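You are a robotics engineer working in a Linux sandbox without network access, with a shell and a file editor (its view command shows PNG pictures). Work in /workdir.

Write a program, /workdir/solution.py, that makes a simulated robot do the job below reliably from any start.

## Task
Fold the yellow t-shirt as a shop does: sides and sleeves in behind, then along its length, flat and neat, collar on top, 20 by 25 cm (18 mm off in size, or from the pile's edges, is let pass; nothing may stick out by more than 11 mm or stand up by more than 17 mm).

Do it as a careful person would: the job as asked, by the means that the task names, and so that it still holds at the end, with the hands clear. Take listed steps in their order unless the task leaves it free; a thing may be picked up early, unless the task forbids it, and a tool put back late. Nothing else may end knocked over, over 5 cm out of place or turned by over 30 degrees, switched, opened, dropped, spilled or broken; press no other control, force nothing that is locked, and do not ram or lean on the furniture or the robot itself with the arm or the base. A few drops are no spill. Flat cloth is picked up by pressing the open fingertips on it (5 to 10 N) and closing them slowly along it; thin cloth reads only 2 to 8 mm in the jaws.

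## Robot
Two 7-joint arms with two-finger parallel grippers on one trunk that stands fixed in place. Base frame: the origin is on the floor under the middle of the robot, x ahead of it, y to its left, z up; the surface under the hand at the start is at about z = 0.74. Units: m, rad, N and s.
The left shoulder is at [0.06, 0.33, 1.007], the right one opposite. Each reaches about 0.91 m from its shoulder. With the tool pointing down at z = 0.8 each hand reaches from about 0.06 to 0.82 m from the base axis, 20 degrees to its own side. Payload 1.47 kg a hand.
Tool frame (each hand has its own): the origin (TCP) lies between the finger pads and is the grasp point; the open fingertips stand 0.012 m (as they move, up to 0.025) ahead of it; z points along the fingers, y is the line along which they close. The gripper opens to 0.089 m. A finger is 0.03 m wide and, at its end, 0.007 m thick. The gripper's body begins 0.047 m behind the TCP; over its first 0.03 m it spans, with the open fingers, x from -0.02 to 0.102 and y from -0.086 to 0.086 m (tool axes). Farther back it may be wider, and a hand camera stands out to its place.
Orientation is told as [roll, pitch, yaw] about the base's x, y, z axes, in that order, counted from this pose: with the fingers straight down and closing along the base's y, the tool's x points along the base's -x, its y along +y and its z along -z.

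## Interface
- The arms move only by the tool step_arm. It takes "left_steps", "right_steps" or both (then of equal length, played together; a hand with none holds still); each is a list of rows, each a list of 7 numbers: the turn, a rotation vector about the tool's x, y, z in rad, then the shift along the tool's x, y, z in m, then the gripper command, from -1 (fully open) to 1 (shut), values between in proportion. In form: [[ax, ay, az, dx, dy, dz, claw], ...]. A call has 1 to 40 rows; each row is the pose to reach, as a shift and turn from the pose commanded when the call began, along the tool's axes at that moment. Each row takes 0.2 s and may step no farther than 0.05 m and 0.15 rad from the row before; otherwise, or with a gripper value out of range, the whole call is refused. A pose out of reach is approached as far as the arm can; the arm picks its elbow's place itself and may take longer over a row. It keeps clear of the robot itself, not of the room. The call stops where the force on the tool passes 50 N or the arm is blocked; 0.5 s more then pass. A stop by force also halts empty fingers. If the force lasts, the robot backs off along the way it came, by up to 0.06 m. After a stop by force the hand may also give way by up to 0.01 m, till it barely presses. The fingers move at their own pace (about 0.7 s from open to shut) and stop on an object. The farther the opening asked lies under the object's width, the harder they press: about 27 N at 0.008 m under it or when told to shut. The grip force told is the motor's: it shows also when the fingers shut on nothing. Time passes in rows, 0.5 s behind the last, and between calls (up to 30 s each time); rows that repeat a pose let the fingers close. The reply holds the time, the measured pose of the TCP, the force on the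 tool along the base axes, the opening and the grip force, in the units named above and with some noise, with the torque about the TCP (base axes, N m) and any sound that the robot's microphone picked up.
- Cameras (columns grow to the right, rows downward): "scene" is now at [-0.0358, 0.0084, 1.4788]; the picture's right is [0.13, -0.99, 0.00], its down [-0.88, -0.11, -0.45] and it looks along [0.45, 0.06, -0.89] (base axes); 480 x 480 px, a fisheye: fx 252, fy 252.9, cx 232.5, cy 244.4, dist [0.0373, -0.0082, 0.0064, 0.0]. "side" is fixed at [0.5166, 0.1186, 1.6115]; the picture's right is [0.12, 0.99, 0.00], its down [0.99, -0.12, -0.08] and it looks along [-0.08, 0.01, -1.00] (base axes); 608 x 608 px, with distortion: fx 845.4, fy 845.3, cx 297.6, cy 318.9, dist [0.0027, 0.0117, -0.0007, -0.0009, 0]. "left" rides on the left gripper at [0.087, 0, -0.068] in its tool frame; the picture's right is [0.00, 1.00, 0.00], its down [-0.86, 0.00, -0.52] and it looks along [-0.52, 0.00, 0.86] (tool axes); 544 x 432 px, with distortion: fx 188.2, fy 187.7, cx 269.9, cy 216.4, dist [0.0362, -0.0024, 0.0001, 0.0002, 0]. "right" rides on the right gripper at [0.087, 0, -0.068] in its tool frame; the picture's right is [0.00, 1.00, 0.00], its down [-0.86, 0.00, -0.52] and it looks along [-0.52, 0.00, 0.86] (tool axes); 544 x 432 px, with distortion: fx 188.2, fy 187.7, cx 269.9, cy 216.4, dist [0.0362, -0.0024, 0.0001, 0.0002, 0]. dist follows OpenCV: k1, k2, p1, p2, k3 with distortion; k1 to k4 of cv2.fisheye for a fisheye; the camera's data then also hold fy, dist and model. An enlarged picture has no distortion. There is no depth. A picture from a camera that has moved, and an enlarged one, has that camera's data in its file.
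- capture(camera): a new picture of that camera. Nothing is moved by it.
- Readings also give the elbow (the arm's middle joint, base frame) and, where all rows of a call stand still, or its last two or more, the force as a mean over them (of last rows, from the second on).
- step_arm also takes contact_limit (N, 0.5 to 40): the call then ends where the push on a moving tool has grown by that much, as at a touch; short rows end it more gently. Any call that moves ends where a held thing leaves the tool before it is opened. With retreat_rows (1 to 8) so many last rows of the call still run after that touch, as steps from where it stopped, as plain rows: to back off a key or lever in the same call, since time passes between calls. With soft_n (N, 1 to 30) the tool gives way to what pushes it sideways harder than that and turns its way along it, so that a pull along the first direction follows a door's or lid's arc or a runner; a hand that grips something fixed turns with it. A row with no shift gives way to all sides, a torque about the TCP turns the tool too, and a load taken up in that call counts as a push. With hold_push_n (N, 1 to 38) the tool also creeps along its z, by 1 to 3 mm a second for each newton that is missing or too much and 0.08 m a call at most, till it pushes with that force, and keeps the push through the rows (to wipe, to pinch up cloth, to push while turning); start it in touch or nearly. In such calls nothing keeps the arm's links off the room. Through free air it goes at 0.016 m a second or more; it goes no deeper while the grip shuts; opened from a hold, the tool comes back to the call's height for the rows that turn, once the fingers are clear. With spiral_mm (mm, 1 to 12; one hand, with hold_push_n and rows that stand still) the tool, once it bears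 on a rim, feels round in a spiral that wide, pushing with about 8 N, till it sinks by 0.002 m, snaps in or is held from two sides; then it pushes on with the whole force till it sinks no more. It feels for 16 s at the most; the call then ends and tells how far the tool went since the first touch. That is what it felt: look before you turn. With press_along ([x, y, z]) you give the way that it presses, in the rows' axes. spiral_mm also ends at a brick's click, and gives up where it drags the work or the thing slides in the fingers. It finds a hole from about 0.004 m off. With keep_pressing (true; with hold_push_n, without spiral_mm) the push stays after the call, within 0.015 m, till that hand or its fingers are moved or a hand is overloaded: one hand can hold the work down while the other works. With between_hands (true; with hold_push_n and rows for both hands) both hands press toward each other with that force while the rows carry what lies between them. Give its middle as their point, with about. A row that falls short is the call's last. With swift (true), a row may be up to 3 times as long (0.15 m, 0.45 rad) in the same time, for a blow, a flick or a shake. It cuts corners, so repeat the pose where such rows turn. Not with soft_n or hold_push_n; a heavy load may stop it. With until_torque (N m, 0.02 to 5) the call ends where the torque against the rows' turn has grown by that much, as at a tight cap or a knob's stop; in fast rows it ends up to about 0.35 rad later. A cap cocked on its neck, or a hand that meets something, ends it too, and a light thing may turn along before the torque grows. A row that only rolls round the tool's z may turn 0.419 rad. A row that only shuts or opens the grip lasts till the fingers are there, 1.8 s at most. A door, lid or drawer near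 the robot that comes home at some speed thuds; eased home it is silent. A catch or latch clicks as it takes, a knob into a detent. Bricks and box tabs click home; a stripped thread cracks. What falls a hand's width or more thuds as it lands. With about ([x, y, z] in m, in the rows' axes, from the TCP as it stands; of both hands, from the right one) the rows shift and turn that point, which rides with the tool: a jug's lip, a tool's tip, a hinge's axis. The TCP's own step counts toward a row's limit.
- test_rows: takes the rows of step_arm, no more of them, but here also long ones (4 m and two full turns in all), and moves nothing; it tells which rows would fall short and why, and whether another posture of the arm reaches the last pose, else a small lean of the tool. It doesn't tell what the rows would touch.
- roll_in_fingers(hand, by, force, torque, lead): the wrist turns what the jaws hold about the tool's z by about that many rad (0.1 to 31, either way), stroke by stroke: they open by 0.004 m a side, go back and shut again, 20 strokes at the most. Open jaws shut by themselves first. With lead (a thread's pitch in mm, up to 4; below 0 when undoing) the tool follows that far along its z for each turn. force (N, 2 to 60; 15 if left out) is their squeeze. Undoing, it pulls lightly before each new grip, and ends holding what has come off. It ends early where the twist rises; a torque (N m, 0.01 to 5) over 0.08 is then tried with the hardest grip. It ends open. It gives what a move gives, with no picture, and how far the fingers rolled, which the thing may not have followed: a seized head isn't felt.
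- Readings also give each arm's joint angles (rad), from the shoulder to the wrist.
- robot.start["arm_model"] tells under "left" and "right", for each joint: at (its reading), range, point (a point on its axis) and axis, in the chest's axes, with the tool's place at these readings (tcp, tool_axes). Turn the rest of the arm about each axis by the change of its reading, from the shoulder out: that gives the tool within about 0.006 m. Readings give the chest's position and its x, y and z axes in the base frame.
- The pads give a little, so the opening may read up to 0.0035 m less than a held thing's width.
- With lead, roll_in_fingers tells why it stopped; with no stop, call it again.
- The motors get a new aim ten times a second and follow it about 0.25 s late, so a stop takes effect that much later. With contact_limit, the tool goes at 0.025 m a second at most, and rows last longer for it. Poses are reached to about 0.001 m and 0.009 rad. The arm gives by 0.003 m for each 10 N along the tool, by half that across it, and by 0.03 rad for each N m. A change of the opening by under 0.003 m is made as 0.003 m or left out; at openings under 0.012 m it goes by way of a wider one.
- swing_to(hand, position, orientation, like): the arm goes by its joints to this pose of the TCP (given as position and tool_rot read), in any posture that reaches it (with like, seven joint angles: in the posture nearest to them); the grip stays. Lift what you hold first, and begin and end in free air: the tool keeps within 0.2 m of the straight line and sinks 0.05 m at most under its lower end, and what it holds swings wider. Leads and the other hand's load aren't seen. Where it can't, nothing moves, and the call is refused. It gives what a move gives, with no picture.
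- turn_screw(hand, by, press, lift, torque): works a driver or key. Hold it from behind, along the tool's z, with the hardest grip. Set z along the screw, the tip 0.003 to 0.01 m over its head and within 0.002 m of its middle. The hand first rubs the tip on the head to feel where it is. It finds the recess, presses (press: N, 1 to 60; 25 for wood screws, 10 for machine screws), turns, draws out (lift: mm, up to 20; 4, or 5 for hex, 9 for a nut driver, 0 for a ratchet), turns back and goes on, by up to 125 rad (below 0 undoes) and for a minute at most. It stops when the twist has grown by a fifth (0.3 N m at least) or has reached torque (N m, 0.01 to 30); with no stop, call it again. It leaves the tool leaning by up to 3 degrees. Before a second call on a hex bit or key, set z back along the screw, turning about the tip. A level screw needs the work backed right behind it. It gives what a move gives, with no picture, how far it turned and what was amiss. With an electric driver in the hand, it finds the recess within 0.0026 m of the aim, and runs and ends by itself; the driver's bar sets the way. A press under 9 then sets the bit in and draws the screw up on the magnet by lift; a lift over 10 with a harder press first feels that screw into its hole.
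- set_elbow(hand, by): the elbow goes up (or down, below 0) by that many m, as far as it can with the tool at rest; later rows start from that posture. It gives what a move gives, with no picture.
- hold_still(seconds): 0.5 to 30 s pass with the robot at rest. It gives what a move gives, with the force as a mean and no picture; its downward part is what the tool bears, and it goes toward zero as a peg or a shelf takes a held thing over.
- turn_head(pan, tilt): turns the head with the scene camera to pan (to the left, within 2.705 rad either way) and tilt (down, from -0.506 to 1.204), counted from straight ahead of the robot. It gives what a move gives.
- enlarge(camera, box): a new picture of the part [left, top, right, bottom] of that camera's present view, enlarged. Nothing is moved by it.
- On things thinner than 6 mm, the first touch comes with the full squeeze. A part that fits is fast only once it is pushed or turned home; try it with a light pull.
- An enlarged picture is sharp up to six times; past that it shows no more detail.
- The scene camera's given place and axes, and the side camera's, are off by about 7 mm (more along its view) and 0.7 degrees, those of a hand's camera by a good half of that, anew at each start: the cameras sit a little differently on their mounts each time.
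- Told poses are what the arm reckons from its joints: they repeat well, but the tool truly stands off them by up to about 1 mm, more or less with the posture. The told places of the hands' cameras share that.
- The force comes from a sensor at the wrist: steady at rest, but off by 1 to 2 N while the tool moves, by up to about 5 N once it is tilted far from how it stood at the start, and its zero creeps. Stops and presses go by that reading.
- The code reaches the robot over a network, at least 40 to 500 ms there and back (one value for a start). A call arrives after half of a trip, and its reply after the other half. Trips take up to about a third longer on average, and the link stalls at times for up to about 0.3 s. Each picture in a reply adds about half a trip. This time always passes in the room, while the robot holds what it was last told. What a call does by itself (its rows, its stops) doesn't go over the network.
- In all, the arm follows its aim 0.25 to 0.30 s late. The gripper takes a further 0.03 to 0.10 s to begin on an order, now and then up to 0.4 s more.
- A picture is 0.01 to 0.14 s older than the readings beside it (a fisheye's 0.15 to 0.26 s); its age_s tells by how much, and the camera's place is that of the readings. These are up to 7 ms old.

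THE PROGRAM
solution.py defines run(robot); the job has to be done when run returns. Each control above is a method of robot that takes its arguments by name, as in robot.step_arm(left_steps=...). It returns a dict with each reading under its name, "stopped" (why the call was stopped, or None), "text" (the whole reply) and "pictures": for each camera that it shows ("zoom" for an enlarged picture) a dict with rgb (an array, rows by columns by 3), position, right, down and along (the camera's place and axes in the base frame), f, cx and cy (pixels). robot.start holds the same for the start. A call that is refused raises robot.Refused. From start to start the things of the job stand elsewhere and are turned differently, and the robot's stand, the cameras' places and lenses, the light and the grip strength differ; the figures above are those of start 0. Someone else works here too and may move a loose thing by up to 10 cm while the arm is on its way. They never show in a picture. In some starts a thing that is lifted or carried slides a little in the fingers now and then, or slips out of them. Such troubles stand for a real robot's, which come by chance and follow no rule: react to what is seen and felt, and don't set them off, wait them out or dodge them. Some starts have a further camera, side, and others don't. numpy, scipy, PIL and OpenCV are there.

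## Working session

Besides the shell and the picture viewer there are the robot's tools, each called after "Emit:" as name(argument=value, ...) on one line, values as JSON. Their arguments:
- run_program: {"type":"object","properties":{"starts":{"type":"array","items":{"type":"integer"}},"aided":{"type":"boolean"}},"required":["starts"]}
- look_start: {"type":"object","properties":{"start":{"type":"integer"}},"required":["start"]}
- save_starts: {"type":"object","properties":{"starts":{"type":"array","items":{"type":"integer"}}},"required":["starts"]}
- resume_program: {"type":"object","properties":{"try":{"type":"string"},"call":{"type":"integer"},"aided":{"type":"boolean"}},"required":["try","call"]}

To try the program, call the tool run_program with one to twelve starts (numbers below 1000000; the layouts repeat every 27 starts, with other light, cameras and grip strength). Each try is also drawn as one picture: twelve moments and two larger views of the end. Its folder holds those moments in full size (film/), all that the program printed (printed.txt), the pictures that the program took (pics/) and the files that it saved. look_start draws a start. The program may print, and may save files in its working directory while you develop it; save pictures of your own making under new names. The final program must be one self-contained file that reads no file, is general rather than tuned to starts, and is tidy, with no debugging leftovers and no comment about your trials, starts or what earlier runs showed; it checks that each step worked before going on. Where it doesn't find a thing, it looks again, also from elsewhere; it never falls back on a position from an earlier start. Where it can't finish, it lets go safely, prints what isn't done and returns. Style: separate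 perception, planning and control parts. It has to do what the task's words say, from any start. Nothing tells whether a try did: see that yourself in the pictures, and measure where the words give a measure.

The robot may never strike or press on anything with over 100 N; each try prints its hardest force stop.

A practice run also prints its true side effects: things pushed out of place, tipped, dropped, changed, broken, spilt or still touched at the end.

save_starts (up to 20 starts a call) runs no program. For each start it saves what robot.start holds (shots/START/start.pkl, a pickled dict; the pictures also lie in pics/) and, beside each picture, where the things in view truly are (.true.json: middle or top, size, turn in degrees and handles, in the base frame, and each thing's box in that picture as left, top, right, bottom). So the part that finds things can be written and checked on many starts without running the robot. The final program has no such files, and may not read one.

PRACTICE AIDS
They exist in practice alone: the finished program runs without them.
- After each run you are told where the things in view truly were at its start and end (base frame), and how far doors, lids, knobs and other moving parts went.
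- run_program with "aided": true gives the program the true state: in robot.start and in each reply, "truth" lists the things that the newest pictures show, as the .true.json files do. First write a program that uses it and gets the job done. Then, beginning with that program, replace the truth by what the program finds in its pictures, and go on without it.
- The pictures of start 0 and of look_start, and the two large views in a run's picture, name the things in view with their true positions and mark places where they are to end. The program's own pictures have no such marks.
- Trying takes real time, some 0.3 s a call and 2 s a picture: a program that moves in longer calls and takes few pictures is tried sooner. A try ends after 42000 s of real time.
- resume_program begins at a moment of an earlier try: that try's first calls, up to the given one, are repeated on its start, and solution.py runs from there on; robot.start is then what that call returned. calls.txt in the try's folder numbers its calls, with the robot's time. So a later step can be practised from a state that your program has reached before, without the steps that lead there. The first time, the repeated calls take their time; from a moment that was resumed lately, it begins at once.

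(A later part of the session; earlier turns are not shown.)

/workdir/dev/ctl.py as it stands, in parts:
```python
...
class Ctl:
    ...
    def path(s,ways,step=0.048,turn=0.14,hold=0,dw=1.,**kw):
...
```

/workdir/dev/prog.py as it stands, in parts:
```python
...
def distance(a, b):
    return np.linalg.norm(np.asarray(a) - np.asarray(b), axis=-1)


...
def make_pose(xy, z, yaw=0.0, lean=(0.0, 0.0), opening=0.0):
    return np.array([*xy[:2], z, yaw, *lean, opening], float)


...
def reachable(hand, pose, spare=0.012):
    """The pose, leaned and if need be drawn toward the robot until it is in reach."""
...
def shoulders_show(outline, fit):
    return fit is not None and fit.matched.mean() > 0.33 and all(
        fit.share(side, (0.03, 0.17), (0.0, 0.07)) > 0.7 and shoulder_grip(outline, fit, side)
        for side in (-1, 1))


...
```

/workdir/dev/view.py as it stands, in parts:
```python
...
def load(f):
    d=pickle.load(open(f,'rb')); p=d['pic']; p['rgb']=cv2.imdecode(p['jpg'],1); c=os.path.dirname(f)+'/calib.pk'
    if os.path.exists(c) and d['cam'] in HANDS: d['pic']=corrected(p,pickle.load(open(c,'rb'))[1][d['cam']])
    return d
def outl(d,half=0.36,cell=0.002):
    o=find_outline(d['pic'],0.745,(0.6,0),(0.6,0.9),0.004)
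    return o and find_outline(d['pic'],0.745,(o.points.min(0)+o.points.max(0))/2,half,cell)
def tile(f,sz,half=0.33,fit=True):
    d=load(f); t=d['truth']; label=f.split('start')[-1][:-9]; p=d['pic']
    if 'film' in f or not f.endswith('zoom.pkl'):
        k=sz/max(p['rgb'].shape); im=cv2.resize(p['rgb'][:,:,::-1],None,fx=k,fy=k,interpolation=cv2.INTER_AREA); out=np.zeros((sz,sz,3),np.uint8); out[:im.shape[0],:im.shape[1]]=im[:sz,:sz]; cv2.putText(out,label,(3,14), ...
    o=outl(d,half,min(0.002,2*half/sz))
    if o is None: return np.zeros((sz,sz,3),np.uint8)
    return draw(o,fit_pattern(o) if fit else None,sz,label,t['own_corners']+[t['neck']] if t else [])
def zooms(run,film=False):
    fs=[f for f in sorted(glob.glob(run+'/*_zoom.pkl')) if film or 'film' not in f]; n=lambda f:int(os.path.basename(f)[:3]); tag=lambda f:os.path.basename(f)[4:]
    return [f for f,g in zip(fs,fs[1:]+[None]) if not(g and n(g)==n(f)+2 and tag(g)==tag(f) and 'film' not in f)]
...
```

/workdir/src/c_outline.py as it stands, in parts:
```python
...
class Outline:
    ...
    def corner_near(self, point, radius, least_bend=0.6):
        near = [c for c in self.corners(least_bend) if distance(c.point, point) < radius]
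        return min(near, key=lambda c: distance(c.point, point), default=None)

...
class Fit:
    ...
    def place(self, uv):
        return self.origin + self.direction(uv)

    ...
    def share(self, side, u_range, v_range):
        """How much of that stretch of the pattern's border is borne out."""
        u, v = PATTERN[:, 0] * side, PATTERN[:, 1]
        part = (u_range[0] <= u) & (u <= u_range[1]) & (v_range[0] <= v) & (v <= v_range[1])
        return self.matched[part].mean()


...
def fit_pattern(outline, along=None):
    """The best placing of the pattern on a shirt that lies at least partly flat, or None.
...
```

View /workdir/dev/t.png

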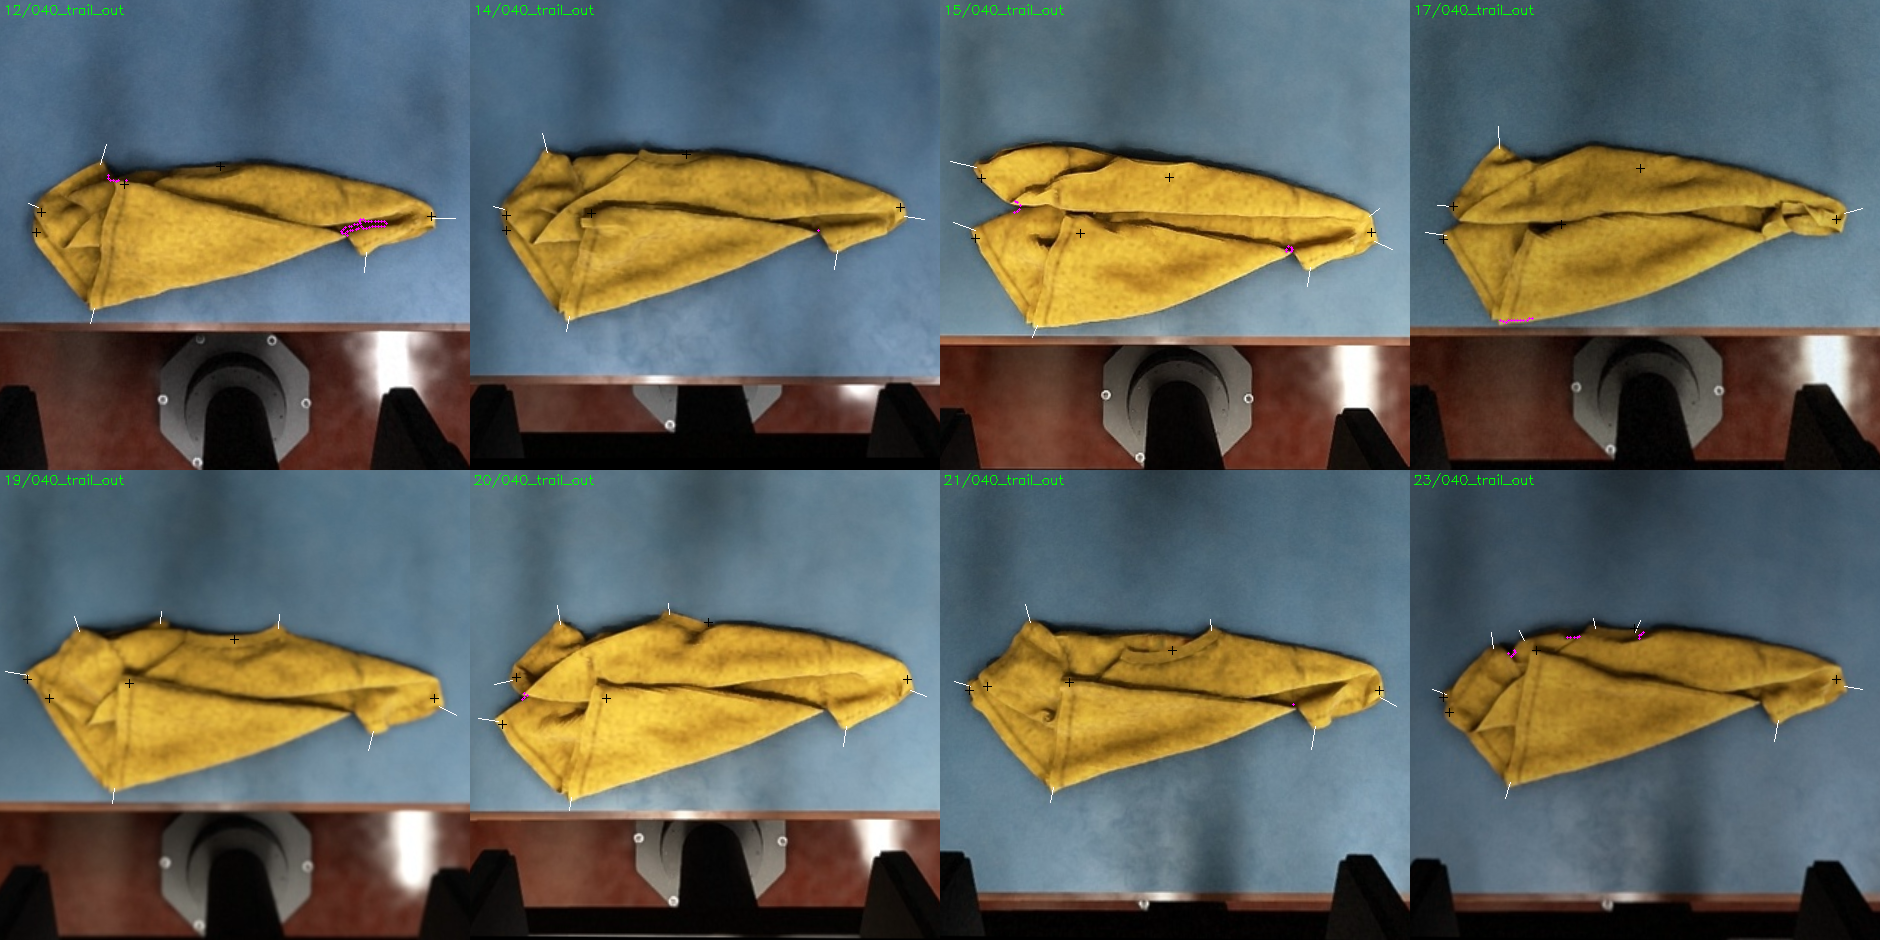

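```bash
cd /workdir/dev; cat > hang.py <<'EOF'
from view import *
for k in range(12,24):
    out=[]
    for f in sorted(glob.glob(f'/workdir/runs/006_start{k}/*hang_and_lay_film_zoom.pkl')):
        d=pickle.load(open(f,'rb')); r=d['r']; L,R=np.array(r['left_position']),np.array(r['right_position'])
        if L[2]<1.0 or not d['truth']: continue
        c=np.array(d['truth']['own_corners']); i=c[:,2].argmin(); out.append(f"{os.path.basename(f)[:3]} sp{distance(L,R):.2f} {'HHSS'[i]} len{L[2]-0.015-c[i,2]:.3f} dx{c[i,0]-(L[0]+R[0])/2-0.02:.2f}")
    print(k,' | '.join(out))
for y in (0.12,0.22,0.32):
    for z in (1.16,1.2):
        print(y,z,reachable('left',make_pose((1.0,y),z)).round(2)[[0,1,4]],end=' ')
print()
rows=[]
for run in sorted(glob.glob('/workdir/runs/00[56]_start*')):
    for f in zooms(run)[1:]:
        if 'trail' in f: continue
        d=load(f); o=outl(d)
        if o is None: continue
        ft=fit_pattern(o)
        if not shoulders_show(o,ft): continue
        err=distance(ft.place((0,0.015)),d['truth']['neck'][:2]); cs=[o.corner_near(ft.place((s*0.053,0)),0.02,0.45) for s in(-1,1)]
        rows.append((round(float(err),3),f.split('runs/00')[-1][:-9].replace('_start','/')[:9],[c and round(float(c.bend),1) for c in cs],[round(float(ft.share(s,(0.03,0.19),(0,0.09))),2) for s in(-1,1)],round(float(ft.matched.mean()),2)))
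for r in sorted(rows,key=lambda r:r[0]): print(*r)
EOF
python hang.py; grep -B4 "^Setback" ../runs/006_start14/log.txt | cut -c1-200
```

```text
12 047 sp0.45 H len0.036 dx0.06 | 063 sp0.18 S len0.405 dx-0.07 | 109 sp0.43 S len0.361 dx0.02 | 131 sp0.28 H len0.438 dx0.03
13 047 sp0.48 S len0.353 dx-0.00 | 069 sp0.29 H len0.437 dx-0.07 | 082 sp0.40 S len0.398 dx-0.03 | 098 sp0.41 S len0.402 dx-0.05 | 114 sp0.40 S len0.398 dx-0.02 | 139 sp0.47 S len0.336 dx0.06
14 047 sp0.46 H len0.273 dx-0.05 | 063 sp0.30 S len0.398 dx-0.03 | 077 sp0.34 S len0.410 dx-0.10 | 094 sp0.40 S len0.388 dx-0.04 | 110 sp0.40 S len0.298 dx-0.07
15 047 sp0.46 H len0.374 dx-0.01 | 061 sp0.38 S len0.401 dx-0.09 | 081 sp0.40 S len0.408 dx-0.05 | 097 sp0.41 S len0.330 dx-0.03 | 113 sp0.38 S len0.369 dx-0.02 | 138 sp0.43 S len0.373 dx0.02
16 047 sp0.45 H len0.367 dx0.02 | 061 sp0.35 S len0.395 dx-0.08 | 075 sp0.34 H len0.357 dx-0.02 | 102 sp0.43 S len0.277 dx-0.05 | 124 sp0.28 H len0.476 dx0.01
17 047 sp0.45 S len0.351 dx0.03 | 063 sp0.42 S len0.410 dx-0.01 | 080 sp0.39 S len0.408 dx-0.04 | 096 sp0.39 S len0.387 dx-0.08 | 112 sp0.39 S len0.403 dx-0.05 | 128 sp0.39 S len0.364 dx-0.07 | 144 sp0.39 S len0.398 dx-0.04 | 161 sp0.38 S len0.361 dx-0.06
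18 047 sp0.45 H len0.046 dx0.05 | 061 sp0.30 S len0.401 dx-0.02 | 090 sp0.44 H len0.291 dx-0.02 | 112 sp0.28 H len0.440 dx-0.08
19 047 sp0.47 H len0.275 dx-0.05 | 063 sp0.28 S len0.397 dx0.01 | 077 sp0.36 S len0.409 dx-0.11 | 094 sp0.38 S len0.397 dx-0.03 | 110 sp0.40 S len0.396 dx-0.06 | 126 sp0.39 S len0.405 dx-0.05
20 047 sp0.48 S len0.350 dx0.05 | 063 sp0.40 S len0.417 dx-0.03 | 080 sp0.41 S len0.392 dx-0.04 | 096 sp0.40 S len0.328 dx-0.07 | 111 sp0.38 S len0.340 dx-0.08 | 135 sp0.45 H len0.295 dx-0.02
21 047 sp0.48 H len0.066 dx0.02 | 069 sp0.28 H len0.428 dx-0.06 | 082 sp0.41 S len0.407 dx-0.00
22 047 sp0.47 H len0.045 dx0.05 | 063 sp0.31 S len0.384 dx-0.05 | 083 sp0.28 H len0.387 dx0.01 | 098 sp0.39 S len0.410 dx-0.04 | 123 sp0.45 S len0.357 dx0.02 | 143 sp0.28 H len0.469 dx-0.08
23 047 sp0.46 H len0.272 dx-0.06 | 063 sp0.30 S len0.402 dx0.01 | 077 sp0.36 S len0.411 dx-0.11 | 094 sp0.38 S len0.400 dx0.01
0.12 1.16 [0.86 0.15 0.9 ] 0.12 1.2 [0.84 0.15 0.9 ] 0.22 1.16 [0.88 0.23 0.93] 0.22 1.2 [0.86 0.24 0.93] 0.32 1.16 [0.88 0.32 0.92] 0.32 1.2 [0.86 0.32 0.92] 
0.004 5/0/124_o [1.1, 0.8] [1.0, 1.0] 0.57
0.004 6/17/057_ [0.9, 1.0] [1.0, 1.0] 0.57
0.005 5/7/098_s [0.8, 1.0] [1.0, 1.0] 0.67
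0.005 6/13/057_ [0.9, 0.9] [1.0, 1.0] 0.62
0.006 5/3/079_o [1.0, 0.9] [0.87, 1.0] 0.49
0.006 5/7/093_o [0.8, 0.9] [1.0, 1.0] 0.68
0.006 6/13/062_ [0.9, 0.9] [1.0, 1.0] 0.63
0.006 6/14/087_ [0.8, 0.8] [1.0, 1.0] 0.65
0.006 6/20/057_ [1.0, 1.2] [1.0, 1.0] 0.58
0.006 6/21/057_ [0.9, 0.9] [1.0, 1.0] 0.66
0.006 6/22/071_ [0.9, None] [1.0, 1.0] 0.36
0.006 6/22/076_ [1.0, None] [1.0, 1.0] 0.37
0.007 5/5/079_o [1.0, 1.0] [1.0, 1.0] 0.49
0.008 6/15/069_ [1.0, 0.7] [1.0, 1.0] 0.7
0.008 6/18/105_ [0.7, 0.9] [1.0, 0.87] 0.47
0.008 6/19/087_ [None, 1.0] [0.65, 1.0] 0.52
0.008 6/21/062_ [0.9, 0.9] [1.0, 1.0] 0.69
0.009 5/1/139_s [1.0, 1.0] [1.0, 1.0] 0.82
0.009 5/4/064_o [1.0, 0.9] [1.0, 1.0] 0.65
0.009 6/15/074_ [0.9, 0.8] [1.0, 1.0] 0.7
0.01 5/1/134_o [1.0, 1.0] [1.0, 0.74] 0.77
0.01 6/18/100_ [0.7, 1.0] [0.91, 0.91] 0.47
0.011 5/10/064_ [1.0, 0.9] [1.0, 1.0] 0.65
0.011 5/5/093_o [1.0, 1.0] [1.0, 1.0] 0.46
0.011 6/23/087_ [0.7, 0.6] [1.0, 1.0] 0.73
0.012 5/6/066_o [0.8, 0.8] [1.0, 1.0] 0.63
0.013 5/1/066_o [0.9, 0.8] [1.0, 1.0] 0.47
0.016 5/8/080_o [0.8, 1.0] [0.78, 1.0] 0.4
0.016 6/18/132_ [0.9, 0.8] [0.91, 0.96] 0.41
0.019 5/1/080_o [0.7, 0.6] [1.0, 0.91] 0.44
0.021 6/15/148_ [1.2, 1.1] [1.0, 0.78] 0.44
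0.029 6/18/074_ [None, None] [1.0, 1.0] 0.36
0.037 6/12/119_ [1.0, 0.5] [0.91, 0.78] 0.46
0.039 6/12/124_ [1.0, 0.5] [0.91, 0.91] 0.51
0.1 6/16/112_ [0.8, None] [1.0, 0.96] 0.34
0.102 6/22/136_ [None, 0.6] [0.83, 1.0] 0.45
0.104 6/22/131_ [None, 0.6] [0.87, 1.0] 0.44
  [117] step_arm t246.8 w5771 |l [0.397, 0.006, 1.167] F[0.3, 0.2, 0.7] o0.0888 q[0.7, -0.2, 0.1, 1.7, -0.2, 1.4, 0.9] 
take t 246.8 [[0.351, -0.209, 0.742], [0.488, -0.178, 0.742], [0.583, 0.131, 0.741], [0.54, 0.079, 0.771]] [0.371, 0.232, 0.743] top 0.78 open 0.54
   grips {'left': ([0.541, 0.17], [-0.09, 1.0]), 'right': ([0.536, -0.21], [0.09, -1.0])}
  [119] step_arm t251.1 w5785 |l [0.542, 0.167, 0.85] F[-0.2, 0.1, -0.2] o0.0448 q[0.5, 0.3, -0.2, 2.1, 0.1, 0.8, 0.3] |r [0.537, -0.205, 0.848] F[-0.6, 0.0, -0.3] o0.0452 q[0.3, 0.2, -0.1, 2.1, 0.1, 
Setback: the shirt has been moved
```

```bash
cd /workdir; wc -l src/*.py; cat src/g_job.py
```

```text
   53 src/a_head.py
  137 src/b_views.py
  180 src/c_outline.py
  212 src/d_poses.py
  117 src/e_grips.py
  153 src/f_control.py
  330 src/g_job.py
 1182 total


# ======================================================================================
# The job
# ======================================================================================

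class Folder:
    """Looks at the shirt, does the step that its state calls for, and looks again."""
    MOST_STEPS, MOST_SECONDS = 24, 900
    STRIP_WIDTH = 0.194
    SIDE_ARC = 0.65
    BY_SHOULDERS = True
    SIDE_ALLOWANCE = 0.018
    LENGTH_ARC = 0.13
    ONE_HAND = False
    OVERHANG = 0.025
    TAUT_EASE = 0.008

    def __init__(self, robot):
        self.robot = robot
        self.arms = Arms(robot)
        self.eyes = Eyes(robot)
        self.table = None
        self.along = None  # from the collar to the hem, once the shirt lies face down

    # ---- getting ready and looking

    def go_home(self):
        first, second = sorted(HANDS, key=lambda hand: -SIDE[hand] * self.arms.pose[hand][1])
        waiting = [first, second]
        for hand in (first, second, first):
            if hand in waiting:
                try:
                    self.arms.swing_home(hand)
                    waiting.remove(hand)
                except self.robot.Refused:
                    pass
        self.arms.park()

    def search_with_head(self, find):
        for pan, tilt in ((0.0, 0.9), (0.5, 0.9), (-0.5, 0.9), (0.0, 1.2), (0.0, 0.6)):
            self.robot.turn_head(pan=pan, tilt=tilt)
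            found = find()
            if found is not None:
                return found
        raise Setback("the table or the shirt is not to be seen")

    def prepare(self):
        """Finds the table, feels its height and calibrates the hands' cameras on its edges."""
        self.go_home()
        table = self.search_with_head(lambda: find_table(self.eyes.picture("scene")))
        heap = self.search_with_head(lambda: self.eyes.from_head(table))
        x = max(table.near + 0.1, 0.42)
        hand = "right" if heap.centre[1] > 0 else "left"
        table.z = self.arms.feel_table(hand, (x, 0.36 * SIDE[hand])) or table.z
        pictures = []
        for ahead, height, yaw, lean in ((0.08, 0.33, 1.2, 0.0), (0.0, 0.15, 1.2, 0.0), (0.0, 0.15, 0.0, 0.3),
                                         (0.0, 0.15, -1.2, 0.0), (0.08, 0.33, -1.2, 0.0), (0.08, 0.36, 0.0, 0.5)):
            self.arms.move({hand: [reachable(hand, make_pose(
                (x + ahead, 0.32 * SIDE[hand]), table.z + height, yaw * SIDE[hand], (lean, 0.0),
                FULL_OPENING))] for hand in HANDS})
            pictures += [(hand, self.eyes.picture(hand)) for hand in HANDS]
        self.eyes.mounts, self.table = calibrate_mounts(pictures, table)

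    def look_from_above(self, hand, centre):
        """The shirt's outline by one hand's camera, which moves on if it is off the mark."""
        other = self.arms.pose[OTHER[hand]]
        for _ in range(2):
            aim = np.array(centre)
            aim[1] = SIDE[hand] * max(SIDE[hand] * aim[1], SIDE[hand] * other[1] + 0.28)
            self.arms.move({hand: [view_pose(hand, aim, self.table.z + 0.52)]})
            outline = self.eyes.from_above(hand, centre, self.table.z + 0.005)
            if outline is None:
                break
            if outline.sure.mean() > 0.93 or distance(outline.centre, centre) < 0.07:
                break
            centre = outline.centre
        if outline is None:
            raise Setback("the shirt is not under the camera")
        return outline

    def survey(self):
        """The outline of the shirt lying free."""
        self.arms.park()
        rough = self.eyes.from_head(self.table) or self.search_with_head(lambda: self.eyes.from_head(self.table))
        centre = (rough.points.min(0) + rough.points.max(0)) / 2
        return self.look_from_above("left" if centre[1] > 0 else "right", centre)

    # ---- taking hold

    def plan_pinches(self, grips):
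        if any(grip is None for grip in grips.values()):
            raise Setback("a place to pinch does not show")
        pinches = {hand: pinch_pose(hand, grip, self.table.z) for hand, grip in grips.items()}
        if any(pinch is None for pinch in pinches.values()):
            raise Setback("a place to pinch is out of reach")
        return pinches

    def confirm(self, hand, grip, outline):
        """The grip as the hovering hand sees it; a Setback if the shirt has been moved."""
        close = self.eyes.close_up(hand, grip.point, self.table.z + 0.004)
        if close is None:
            raise Setback("the shirt has been moved")
        near = close.points[close.sure & (distance(close.points, grip.point) < 0.07)]
        if len(near) < 5 or np.median(cKDTree(outline.points).query(near)[0]) > 0.012:
            raise Setback("the shirt has been moved")
        if grip.at_corner:
            corner = close.corner_near(grip.point, 0.02, 0.3)
            point = corner and corner.point
        else:
            point = close.crossing(grip.point, grip.outward, 0.015)
        return grip if point is None else Grip(point, grip.outward, grip.at_corner, grip.bite)

    def take(self, grips, outline, pinches=None):
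        """Pinches the grips; returns by hand the direction from the inner to the outer finger."""
        plan = pinches or self.plan_pinches
        routes = {hand: [park_pose(hand)] for hand in HANDS if not self.arms.holds_cloth(hand)}
        routes.update({hand: [hover_pose(hand, pinch)] for hand, pinch in plan(grips).items()})
        self.arms.move(routes)
        grips = {hand: self.confirm(hand, grip, outline) for hand, grip in grips.items()}
        pinches = plan(grips)
        lines = {hand: closing_line(pinches[hand], grips[hand]) for hand in grips}
        self.arms.pinch(pinches, lines)
        return lines

    def carry(self, routes, **options):
        self.arms.move(routes, **options)
        self.arms.check_holds(routes)

    def pull_taut(self, most):
        """Draws the hands apart until the cloth between them pulls, then eases off."""
        line = unit(middle_and_line(self.arms.pose)[1][:2])

        def apart(by):
            return {hand: [reachable(hand, shifted(self.arms.pose[hand], SIDE[hand] * by * line))]
                    for hand in HANDS}

        if self.arms.move(apart(most), step=0.005, contact_limit=2.0):
            self.carry(apart(-self.TAUT_EASE))

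    def release_outward(self, hands):
        self.arms.release({hand: np.array([0.0, 0.035 * SIDE[hand]]) for hand in hands})

    # ---- opening the heap

    def trail_out(self, hand):
        """Hangs the shirt from one hand and draws it out toward the other hand's side."""
        x, z, side = max(self.table.near + 0.14, 0.50), self.table.z, SIDE[hand]
        self.carry({hand: [reachable(hand, make_pose((x, y * side), z + height, bearing(hand, (x, y * side))))
                           for y, height in ((self.arms.pose[hand][1] * side, 0.22), (0.38, 0.50), (0.41, 0.63),
                                             (0.15, 0.33), (-0.10, 0.09), (-0.21, 0.02))]})
        self.arms.release({hand: np.array([0.0, -0.03 * side])})
        return self.look_from_above(hand, (x, 0.05 * side))

    def hang_and_lay(self, end, height, slack, swing=0.0, untwist=True):
        """Hangs the shirt from both hands and lays it out toward the robot, till they are at `end`."""
        start = end + min(0.5, (0.88 - end[0])) * heading(swing)
        self.carry(plan_hoist(self.arms.pose, np.r_[start, self.table.z + height], swing, untwist))
        self.pull_taut(slack)
        self.carry(plan_lay(self.arms.pose, np.asarray(end), self.table.z))

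    def take_long_hold(self, outline):
        """Ends with the hands on two corners of the shirt that lie far apart."""
        hand, grip = outermost_grip(outline, self.table)
        for tries_left in (2, 1, 0):
            self.take({hand: grip}, outline)
            outline = self.trail_out(hand)
            way = np.array([0.0, SIDE[hand]])
            grip, leading = (corner_grip(farthest_corner(outline, sign * way)) for sign in (1, -1))
            if distance(grip.point, leading.point) > 0.44 or not tries_left:
                self.take(by_hand([grip, leading]), outline)
                return

    def open_out(self, outline):
        """Swaps one hold after another for the trailing corner, until shoulders or a side trail."""
        self.along = None
        self.take_long_hold(outline)
        end, height = (max(self.table.near + 0.025, 0.34), 0.0), 0.41
        for swaps_left in (2, 1, 0):
            span = distance(*(self.arms.pose[hand][:2] for hand in HANDS))
            self.hang_and_lay(end, height, np.clip((0.6 - span) / 2, 0.01, 0.1))
            rough = self.eyes.from_head(self.table)
            if rough is None or not swaps_left or height > 0.45:
                break
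            tip = rough.points[np.argmax(rough.points[:, 0])]
            kept = "left" if tip[1] > 0 else "right"
            free = OTHER[kept]
            self.release_outward([free])
            outline = self.look_from_above(free, (end[0] + 0.2, 0.0))
            fit = fit_pattern(outline)
            if shoulders_show(outline, fit) if self.BY_SHOULDERS else far_side_shows(outline, fit):
                break
            grip = partner_grip(outline, fit, self.arms.pose[kept][:2])
            if grip is not None and pinch_pose(free, grip, self.table.z) is not None:
                height = 0.48
            else:
                grip = corner_grip(farthest_corner(outline, unit([1.0, 0.25 * SIDE[kept]])))
            self.take({free: grip}, outline)
        self.release_outward([hand for hand in HANDS if self.arms.holds_cloth(hand)])

    def lay_by_shoulders(self, outline, fit):
        """Hung by its shoulders the shirt smooths itself; then one hand moves on to the hem."""
        self.along = None
        self.take(by_hand([shoulder_grip(outline, fit, side) for side in (-1, 1)]), outline)
        turn = np.pi / 2 - angle_of(middle_and_line(self.arms.pose)[1])
        kept = "left" if self.arms.pose["left"][YAW] + turn > 0 else "right"
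        free, swing = OTHER[kept], -0.7 * SIDE[kept]
        end = np.array([0.37, 0.18 * SIDE[kept]])
        self.hang_and_lay(end, 0.47, 0.02, swing, untwist=False)
        self.arms.release({free: -0.02 * heading(swing)})
        outline = self.look_from_above(free, end + 0.2 * heading(swing))
        fit = fit_pattern(outline, heading(swing))
        if fit is None or fit.share(fit.far_side, (0.0, 0.2), (0.3, 0.5)) < 0.4:
            raise Setback("the shirt did not spread out")
        self.take({free: hem_grip(outline, fit, fit.far_side)}, outline)
        self.lay_by_side(outline.shows_print(fit.place(PRINT_MIDDLE)), kept)

    # ---- folding

    def lay_by_side(self, face_up, collar_hand):
        """Turns the shirt over. The held side falls on top: from face up, on the back."""
        side = SIDE[collar_hand]
        end_x = max(self.table.near + 0.04, 0.44 if face_up else 0.38)
        self.hang_and_lay((end_x, 0.1 * side * face_up), 0.47, 0.03)
        self.release_outward(HANDS)
        if face_up:
            self.along = np.array([0.0, -side])

    def lay_by_far_side(self, outline, fit, face_up):
        shoulder, hem = (grip(outline, fit, fit.far_side) for grip in (shoulder_grip, hem_grip))
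        self.along = None
        self.take(by_hand([shoulder, hem]), outline)
        self.lay_by_side(face_up, "left" if shoulder.point[1] > hem.point[1] else "right")

    def fold_second_side(self, outline, fit, near_point, normal):
        """Carries the far sleeve and hem corner over a line parallel to the first fold."""
        self.along = fit.direction((0, 1))
        grips = [sleeve_grip(outline, fit), hem_corner_grip(outline, fit, fit.far_side)]
        lines = self.take(by_hand(grips), outline)
        fold, routes = near_point + self.STRIP_WIDTH * normal, {}
        for hand in HANDS:
            pose = self.arms.pose[hand]
            landing = mirrored(pose[:2], fold, normal) + self.SIDE_ALLOWANCE * normal
            yaw = pose[YAW] + wrap(angle_of(normal) - angle_of(lines[hand]))
            routes[hand] = plan_arc(hand, pose, np.r_[landing, self.table.z + 0.014],
                                    self.SIDE_ARC * (pose[:2] - fold) @ normal, yaw)
        self.carry(routes, step=0.03)
        self.arms.release(dict.fromkeys(HANDS, -0.035 * normal))

    def fold_length(self, outline, box):
        """Carries the collar's end over to the hem."""
        collar = box.centre - box.along * box.length / 2
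        far_hand = "left" if box.along[1] < 0 else "right"
        offsets = {far_hand: 0.0} if self.ONE_HAND else {far_hand: 0.077, OTHER[far_hand]: -0.077}
        grips = {hand: edge_grip(outline, collar + offset * box.across, -box.along, 0.05)
                 for hand, offset in offsets.items()}
        self.take(grips, outline, lambda grips: plan_end_pinches(grips, far_hand, self.table.z))
        fold, routes = box.centre + box.along * self.OVERHANG / 2, {}
        for hand in grips:
            pose = self.arms.pose[hand]
            landing = np.r_[mirrored(pose[:2], fold, box.along), self.table.z + 0.022]
            routes[hand] = plan_end_arc(hand, pose, landing, self.LENGTH_ARC, hand == far_hand)
        self.carry(routes, step=0.035)
        self.arms.release(dict.fromkeys(grips, 0.04 * box.along))
        self.arms.park([OTHER[far_hand]])

    def step(self):
        """Does the next step; returns True when there is none left."""
        outline = self.survey()
        box = None if self.along is None else fit_box(outline, self.along)
        if is_pile(box):
            print(f"folded to {box.width:.3f} by {box.length:.3f} m, stick-out {box.stick_out:.3f}")
            return True
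        if is_strip(box):
            self.fold_length(outline, box)
            return False
        fit = fit_pattern(outline)
        if not far_side_shows(outline, fit):
            if self.BY_SHOULDERS and shoulders_show(outline, fit):
                self.lay_by_shoulders(outline, fit)
            else:
                self.open_out(outline)
            return False
        face_up = outline.shows_print(fit.place(PRINT_MIDDLE))
        fold = None if face_up or self.along is None else near_fold(outline, fit)
        if fold is not None and sleeve_grip(outline, fit) is not None:
            self.fold_second_side(outline, fit, *fold)
        else:
            self.lay_by_far_side(outline, fit, face_up)
        return False

    def let_go(self):
        """Sets down whatever is held, lifts the hands clear and parks them."""
        arms, table = self.arms, self.table
        empty = [hand for hand in HANDS if not arms.holds_cloth(hand)]
        held = [hand for hand in HANDS if hand not in empty]
        try:
            if empty:
                arms.release(dict.fromkeys(empty, np.zeros(2)))
                arms.move({hand: [park_pose(hand)] for hand in empty})
            if any(arms.pose[hand][2] > table.z + 0.06 for hand in held):
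                x = max(table.near + 0.15, 0.5)
                arms.move({hand: [make_pose((x, arms.pose[hand][1] if empty == [] else 0.3 * SIDE[hand]),
                                            table.z + 0.04)] for hand in held})
        except Setback:
            pass
        try:
            if held:
                arms.release(dict.fromkeys(held, np.zeros(2)))
        except Setback:
            pass
        self.go_home()

    def run(self):
        self.prepare()
        for _ in range(self.MOST_STEPS):
            try:
                if self.step():
                    self.arms.park()
                    return
            except Setback as setback:
                print("Setback:", setback)
                self.let_go()
            if self.arms.reading["t"] > self.MOST_SECONDS:
                break
        print("Not done: the shirt is not folded.")


def run(robot):
    Folder(robot).run()
```

```bash
cd /workdir; cat src/e_grips.py src/d_poses.py
```

```text
# Where shoulder and hem are held to lay the shirt by one side. The fold comes to lie
# farther in, most of all where the sleeve's weight draws the cloth over.
SHOULDER_U, HEM_U = 0.143, 0.116


def corner_grip(corner):
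    return Grip(corner.point, corner.outward, at_corner=True, bite=0.03)


def by_hand(grips):
    return dict(zip(HANDS, sorted(grips, key=lambda grip: -grip.point[1])))


def outermost_grip(outline, table):
    """The hand and the grip for a corner that sticks far out of a heap and is about square."""
    def merit(corner):
        return distance(corner.point, outline.centre) - 0.03 * abs(corner.bend - np.pi / 2)

    for corner in sorted(outline.corners(0.4), key=merit, reverse=True):
        for hand in sorted(HANDS, key=lambda hand: -SIDE[hand] * corner.point[1]):
            grip = corner_grip(corner)
            if corner.point[0] > table.near + 0.01 and pinch_pose(hand, grip, table.z) is not None:
                return hand, grip
    raise Setback("no corner of the shirt is in reach")


def farthest_corner(outline, way):
    corners = [c for c in outline.corners(0.5) if (c.point - outline.centre) @ way > 0.08]
    if not corners:
        raise Setback("no corner shows at the shirt's end")
    return max(corners, key=lambda c: c.point @ way + 0.02 * c.bend)


def edge_grip(outline, point, outward, radius):
    border = outline.crossing(point, outward, radius)
    return None if border is None else Grip(border, outward)


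def shoulder_grip(outline, fit, side):
    place = (SHOULDER_U * side, np.interp(SHOULDER_U, *HALF_PATTERN[2:5].T))
    return edge_grip(outline, fit.place(place), fit.direction((0, -1)), 0.045)


def hem_corner_grip(outline, fit, side):
    corner = outline.corner_near(fit.place(HEM_CORNER * [side, 1]), 0.075)
    return corner and corner_grip(corner)


def hem_grip(outline, fit, side):
    """On the hem, measured in from its corner."""
    corner = hem_corner_grip(outline, fit, side)
    inward = fit.direction((side * (HEM_U - HEM_CORNER[0]), 0.0))
    return corner and edge_grip(outline, corner.point + inward, fit.direction((0, 1)), 0.04)


def partner_grip(outline, fit, held):
    """With a hem corner in hand at `held`, the grip on that side's shoulder if it shows."""
    if fit is None or fit.matched.mean() < 0.33:
        return None
    u, v = fit.local(held)
    side = np.sign(u)
    if distance((abs(u), v), HEM_CORNER) < 0.07 and fit.share(side, (0.03, 0.3), (0.0, 0.14)) > 0.5:
        return shoulder_grip(outline, fit, side)
    return None


def sleeve_grip(outline, fit):
    """On the far sleeve's upper edge, close to its tip; None unless the sleeve lies out."""
    flip = np.array([fit.far_side, 1])
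    tip = outline.points[np.argmax(fit.local(outline.points) @ (unit([1.0, -0.2]) * flip))]
    if distance(fit.local(tip), SLEEVE_TIP * flip) > 0.05 or abs(fit.local(tip)[0]) < 0.225:
        return None
    edge = unit(tip - fit.place(SHOULDER * flip))
    return edge_grip(outline, tip - 0.025 * edge, edge[::-1] * [1, -1] * fit.far_side, 0.03)


def shoulders_show(outline, fit):
    return fit is not None and fit.matched.mean() > 0.33 and all(
        fit.share(side, (0.03, 0.17), (0.0, 0.07)) > 0.7 and shoulder_grip(outline, fit, side)
        for side in (-1, 1))


def far_side_shows(outline, fit):
    """Whether the far shoulder and hem can be told, with the body spread between them."""
    return (fit is not None and abs(np.cos(fit.angle)) > 0.7 and outline.area > 0.095
            and fit.matched.mean() > 0.36 and fit.share(fit.far_side, (0.0, 0.3), (0.0, 0.5)) > 0.5
            and hem_grip(outline, fit, fit.far_side) is not None
            and shoulder_grip(outline, fit, fit.far_side) is not None)


def near_fold(outline, fit):
    """A point of the near side's fold line and its normal (away from the robot), or None."""
    local = fit.local(outline.points) * [-fit.far_side, 1]
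    border = local[outline.sure & (local[:, 0] > 0) & (local[:, 1] > 0.07) & (local[:, 1] < 0.42)]
    if len(border) < 50:
        return None
    line = np.polyfit(border[:, 1], border[:, 0], 1)
    ends = np.array([(np.polyval(line, v), v) for v in (0.07, 0.42)])
    bulge = border[:, 0] - np.polyval(line, border[:, 1])
    if np.abs(ends[:, 0] - FOLDED_WIDTH / 2).max() > 0.035 or np.abs(bulge).max() > 0.02:
        return None
    first, last = fit.place(ends * [-fit.far_side, 1])
    normal = unit(last - first)[::-1] * [1, -1]
    return (first + last) / 2, normal * np.sign(normal[0])


def is_strip(box):
    """Whether both sides are folded in and the length is still to be folded."""
    return (box is not None and abs(box.width - FOLDED_WIDTH) < 0.035
            and abs(box.length - HEM_CORNER[1]) < 0.04 and box.stick_out < 0.025)


def is_pile(box):
    return (box is not None and abs(box.width - FOLDED_WIDTH) < 0.05
            and abs(box.length - FOLDED_LENGTH) < 0.05)


# ======================================================================================
# Planning
# ======================================================================================
# A pose is [x, y, z, yaw, lean x, lean y, opening]. x, y, z lie midway between the
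# fingertips. At yaw 0 the fingers close along y and the camera is on the far side. The
# lean is the level direction in which the fingers point, times their angle from plumb.

YAW, LEAN, OPENING = 3, slice(4, 6), 6
FULL_OPENING, PINCH_OPENING = 0.089, 0.045
FINGERS_DOWN = np.diag([1.0, -1.0, -1.0])
CAMERA_IN_TOOL = np.array([0.087, 0.0, -0.068])
WRIST_REACH, MOST_LEAN = 0.63, 0.95


def tool_axes(pose):
    lean = Rotation.from_rotvec([pose[5], -pose[4], 0.0])
    return (lean * Rotation.from_rotvec([0.0, 0.0, pose[YAW]])).as_matrix() @ FINGERS_DOWN


def tips_ahead(opening):
    """How far the fingertips stand ahead of the TCP; they swing on links."""
    return np.sqrt(0.055 ** 2 - (opening / 2 - 0.0089) ** 2) - 0.030


def tcp_of(pose):
    return pose[:3] - tool_axes(pose)[:, 2] * tips_ahead(pose[OPENING])


def shoulder_of(hand):
    return np.array([0.06, 0.33 * SIDE[hand], 1.007])


def bearing(hand, point):
    return angle_of(np.asarray(point[:2]) - shoulder_of(hand)[:2])


def in_reach(hand, pose, spare=0.0):
    fingers = tool_axes(pose)[:, 2]
    wrist = tcp_of(pose) - 0.247 * fingers - shoulder_of(hand)
    axial = wrist @ fingers
    return np.hypot(axial, np.linalg.norm(wrist - axial * fingers) - 0.076) < WRIST_REACH - spare


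def make_pose(xy, z, yaw=0.0, lean=(0.0, 0.0), opening=0.0):
    return np.array([*xy[:2], z, yaw, *lean, opening], float)


def shifted(pose, xy=(0.0, 0.0), up=0.0, opening=None):
    moved = pose + [*xy, up, 0, 0, 0, 0]
    if opening is not None:
        moved[OPENING] = opening
    return moved


def leaned(hand, pose, direction=None, spare=0.0):
    """The pose, leaned just enough (away from the shoulder by default) to be in reach, or None."""
    direction = heading(bearing(hand, pose)) if direction is None else direction
    pose = pose.copy()
    while not in_reach(hand, pose, spare):
        pose[LEAN] += 0.02 * direction
        if np.linalg.norm(pose[LEAN]) > MOST_LEAN:
            return None
    return pose


def reachable(hand, pose, spare=0.012):
    """The pose, leaned and if need be drawn toward the robot until it is in reach."""
    for _ in range(50):
        found = leaned(hand, pose, spare=spare)
        if found is not None:
            return found
        pose = shifted(pose, -0.01 * heading(bearing(hand, pose)))
    raise Setback("a pose is out of reach")


def park_pose(hand):
    return make_pose((0.42, 0.50 * SIDE[hand]), 1.03, opening=FULL_OPENING)


def view_pose(hand, centre, camera_z):
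    """Puts the hand's camera over a place, with the fingers out of the way."""
    pose = make_pose(centre, camera_z, lean=(0.33, 0.0), opening=FULL_OPENING)
    pose[:3] -= tool_axes(pose) @ (CAMERA_IN_TOOL - [0, 0, tips_ahead(FULL_OPENING)])
    pose[0] = max(pose[0], 0.40)
    while not in_reach(hand, pose, spare=0.012):
        pose = shifted(pose, -0.01 * heading(bearing(hand, pose)))
    return pose


@dataclass
class Grip:
    """A place on the shirt's border to pinch: one finger outside it, one `bite` inside."""
    point: np.ndarray
    outward: np.ndarray
    at_corner: bool = False
    bite: float = 0.026

    @property
    def held(self):
        """The spot of cloth that ends up at the fingertips."""
        return self.point - self.bite * self.outward


def pinch_pose(hand, grip, table_z):
    """Open fingers set down astride the border, or None if that is out of reach.

    Far from the shoulder the tool has to lean, which it can only do about the line of
    closing; that line is then turned as little as will do."""
    ahead = bearing(hand, grip.point)
    off = wrap(angle_of(grip.outward) + np.pi / 2 - ahead, np.pi)
    for share in np.linspace(1, 0, 11):
        yaw = ahead + share * off
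        outward = heading(yaw + np.pi / 2)
        outward *= np.sign(heading(ahead + off + np.pi / 2) @ grip.outward)
        inner = grip.held if share == 1 else grip.point - 0.012 * grip.outward - 0.016 * outward
        pose = make_pose(inner + outward * PINCH_OPENING / 2, table_z, yaw, -0.04 * outward,
                         PINCH_OPENING)
        pose = leaned(hand, pose, heading(yaw), spare=0.008)
        lean = np.inf if pose is None else abs(pose[LEAN] @ heading(yaw))
        if lean < 0.45 + 0.35 * (1 - abs(share * off) / (np.pi / 2)):
            return shifted(pose, up=0.010 * np.sin(lean))
    return None


def closing_line(pose, grip):
    """The level direction from the inner finger to the outer one."""
    line = heading(pose[YAW] + np.pi / 2)
    return line if line @ (pose[:2] - grip.held) > 0 else -line


def hover_pose(hand, pinch):
    return reachable(hand, shifted(pinch, up=0.085))


def pair_routes(waypoints):
    """Routes for both hands from (middle, line from the right to the left hand, yaws)."""
    return {hand: [reachable(hand, make_pose(place, place[2], yaws[hand]))
                   for middle, line, yaws in waypoints
                   for place in [middle + SIDE[hand] * line / 2]] for hand in HANDS}


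def middle_and_line(poses):
    return (poses["left"][:3] + poses["right"][:3]) / 2, poses["left"][:3] - poses["right"][:3]


def plan_hoist(poses, goal, swing, untwist):
    """From any two holds to side by side about `goal`, their line `swing` off the y axis.

    The hands turn with their line, or else `untwist` to close along it."""
    middle, line = middle_and_line(poses)
    turn = np.pi / 2 + swing - angle_of(line)
    yaws = {hand: swing if untwist else poses[hand][YAW] + turn for hand in HANDS}
    return pair_routes([
        (middle + (goal - middle) * [share, share, rise],
         np.r_[np.linalg.norm(line) * heading(angle_of(line) + share * turn), 0.0],
         {hand: (1 - share) * poses[hand][YAW] + share * yaws[hand] for hand in HANDS})
        for rise, share in ((0.2, 0.0), (0.55, 0.33), (0.85, 0.66), (1.0, 1.0))])


def plan_lay(poses, end, table_z):
    """Down and over to `end`, so that the hanging cloth is drawn out on the table."""
    middle, line = middle_and_line(poses)
    drop = middle[2] - table_z - 0.03
    profile = ((0.22, 0.86 * drop), (0.55, 0.44 * drop), (0.85, 0.06), (1.0, 0.018))
    return pair_routes([(np.r_[middle[:2] + share * (end - middle[:2]), table_z + height],
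                         line * [1, 1, 0], {hand: poses[hand][YAW] for hand in HANDS})
                        for share, height in profile])


def plan_arc(hand, pose, landing, height, yaw):
    """Carries a held edge over a fold line to `landing` (x, y, z), turning the hand to `yaw`."""
    route = []
    for angle in np.linspace(0, np.pi, 9)[1:]:
        share = (1 - np.cos(angle)) / 2
        place = pose[:3] + share * (landing - pose[:3]) + [0, 0, height * np.sin(angle)]
        route.append(reachable(hand, make_pose(place, place[2], pose[YAW] + share * (yaw - pose[YAW]),
                                               (1 - share) * pose[LEAN])))
    return route


def mirrored(point, line_point, normal):
    return point - 2 * ((point - line_point) @ normal) * normal


NEAR_HAND_LEAN = 0.6
END_LEAN = (0.17, 0.5)


def plan_end_pinches(grips, far_hand, table_z):
    """Pinches side by side on the strip's end; the near hand leans in under the far one's arm."""
    pinches = {}
    for hand, grip in grips.items():
        pose = None if grip is None else pinch_pose(hand, grip, table_z)
        if pose is None:
            raise Setback("the collar's end is out of reach")
        if hand != far_hand:
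            lean = pose[LEAN] @ heading(pose[YAW])
            pose[LEAN] += max(NEAR_HAND_LEAN - lean, 0.0) * heading(pose[YAW])
            pose[2] = table_z + 0.010 * np.sin(max(lean, NEAR_HAND_LEAN))
        pinches[hand] = pose
    return pinches


def plan_end_arc(hand, pose, landing, height, is_far):
    route = plan_arc(hand, pose, landing, height, 0.0 if not is_far else pose[YAW])
    if not is_far:
        for share, waypoint in zip(np.linspace(0, 1, len(route)), route):
            waypoint[LEAN] = (1 - share) * pose[LEAN] + share * np.array([END_LEAN[0], -END_LEAN[1] * SIDE[hand]])
            waypoint[:] = reachable(hand, waypoint)
    return route
```

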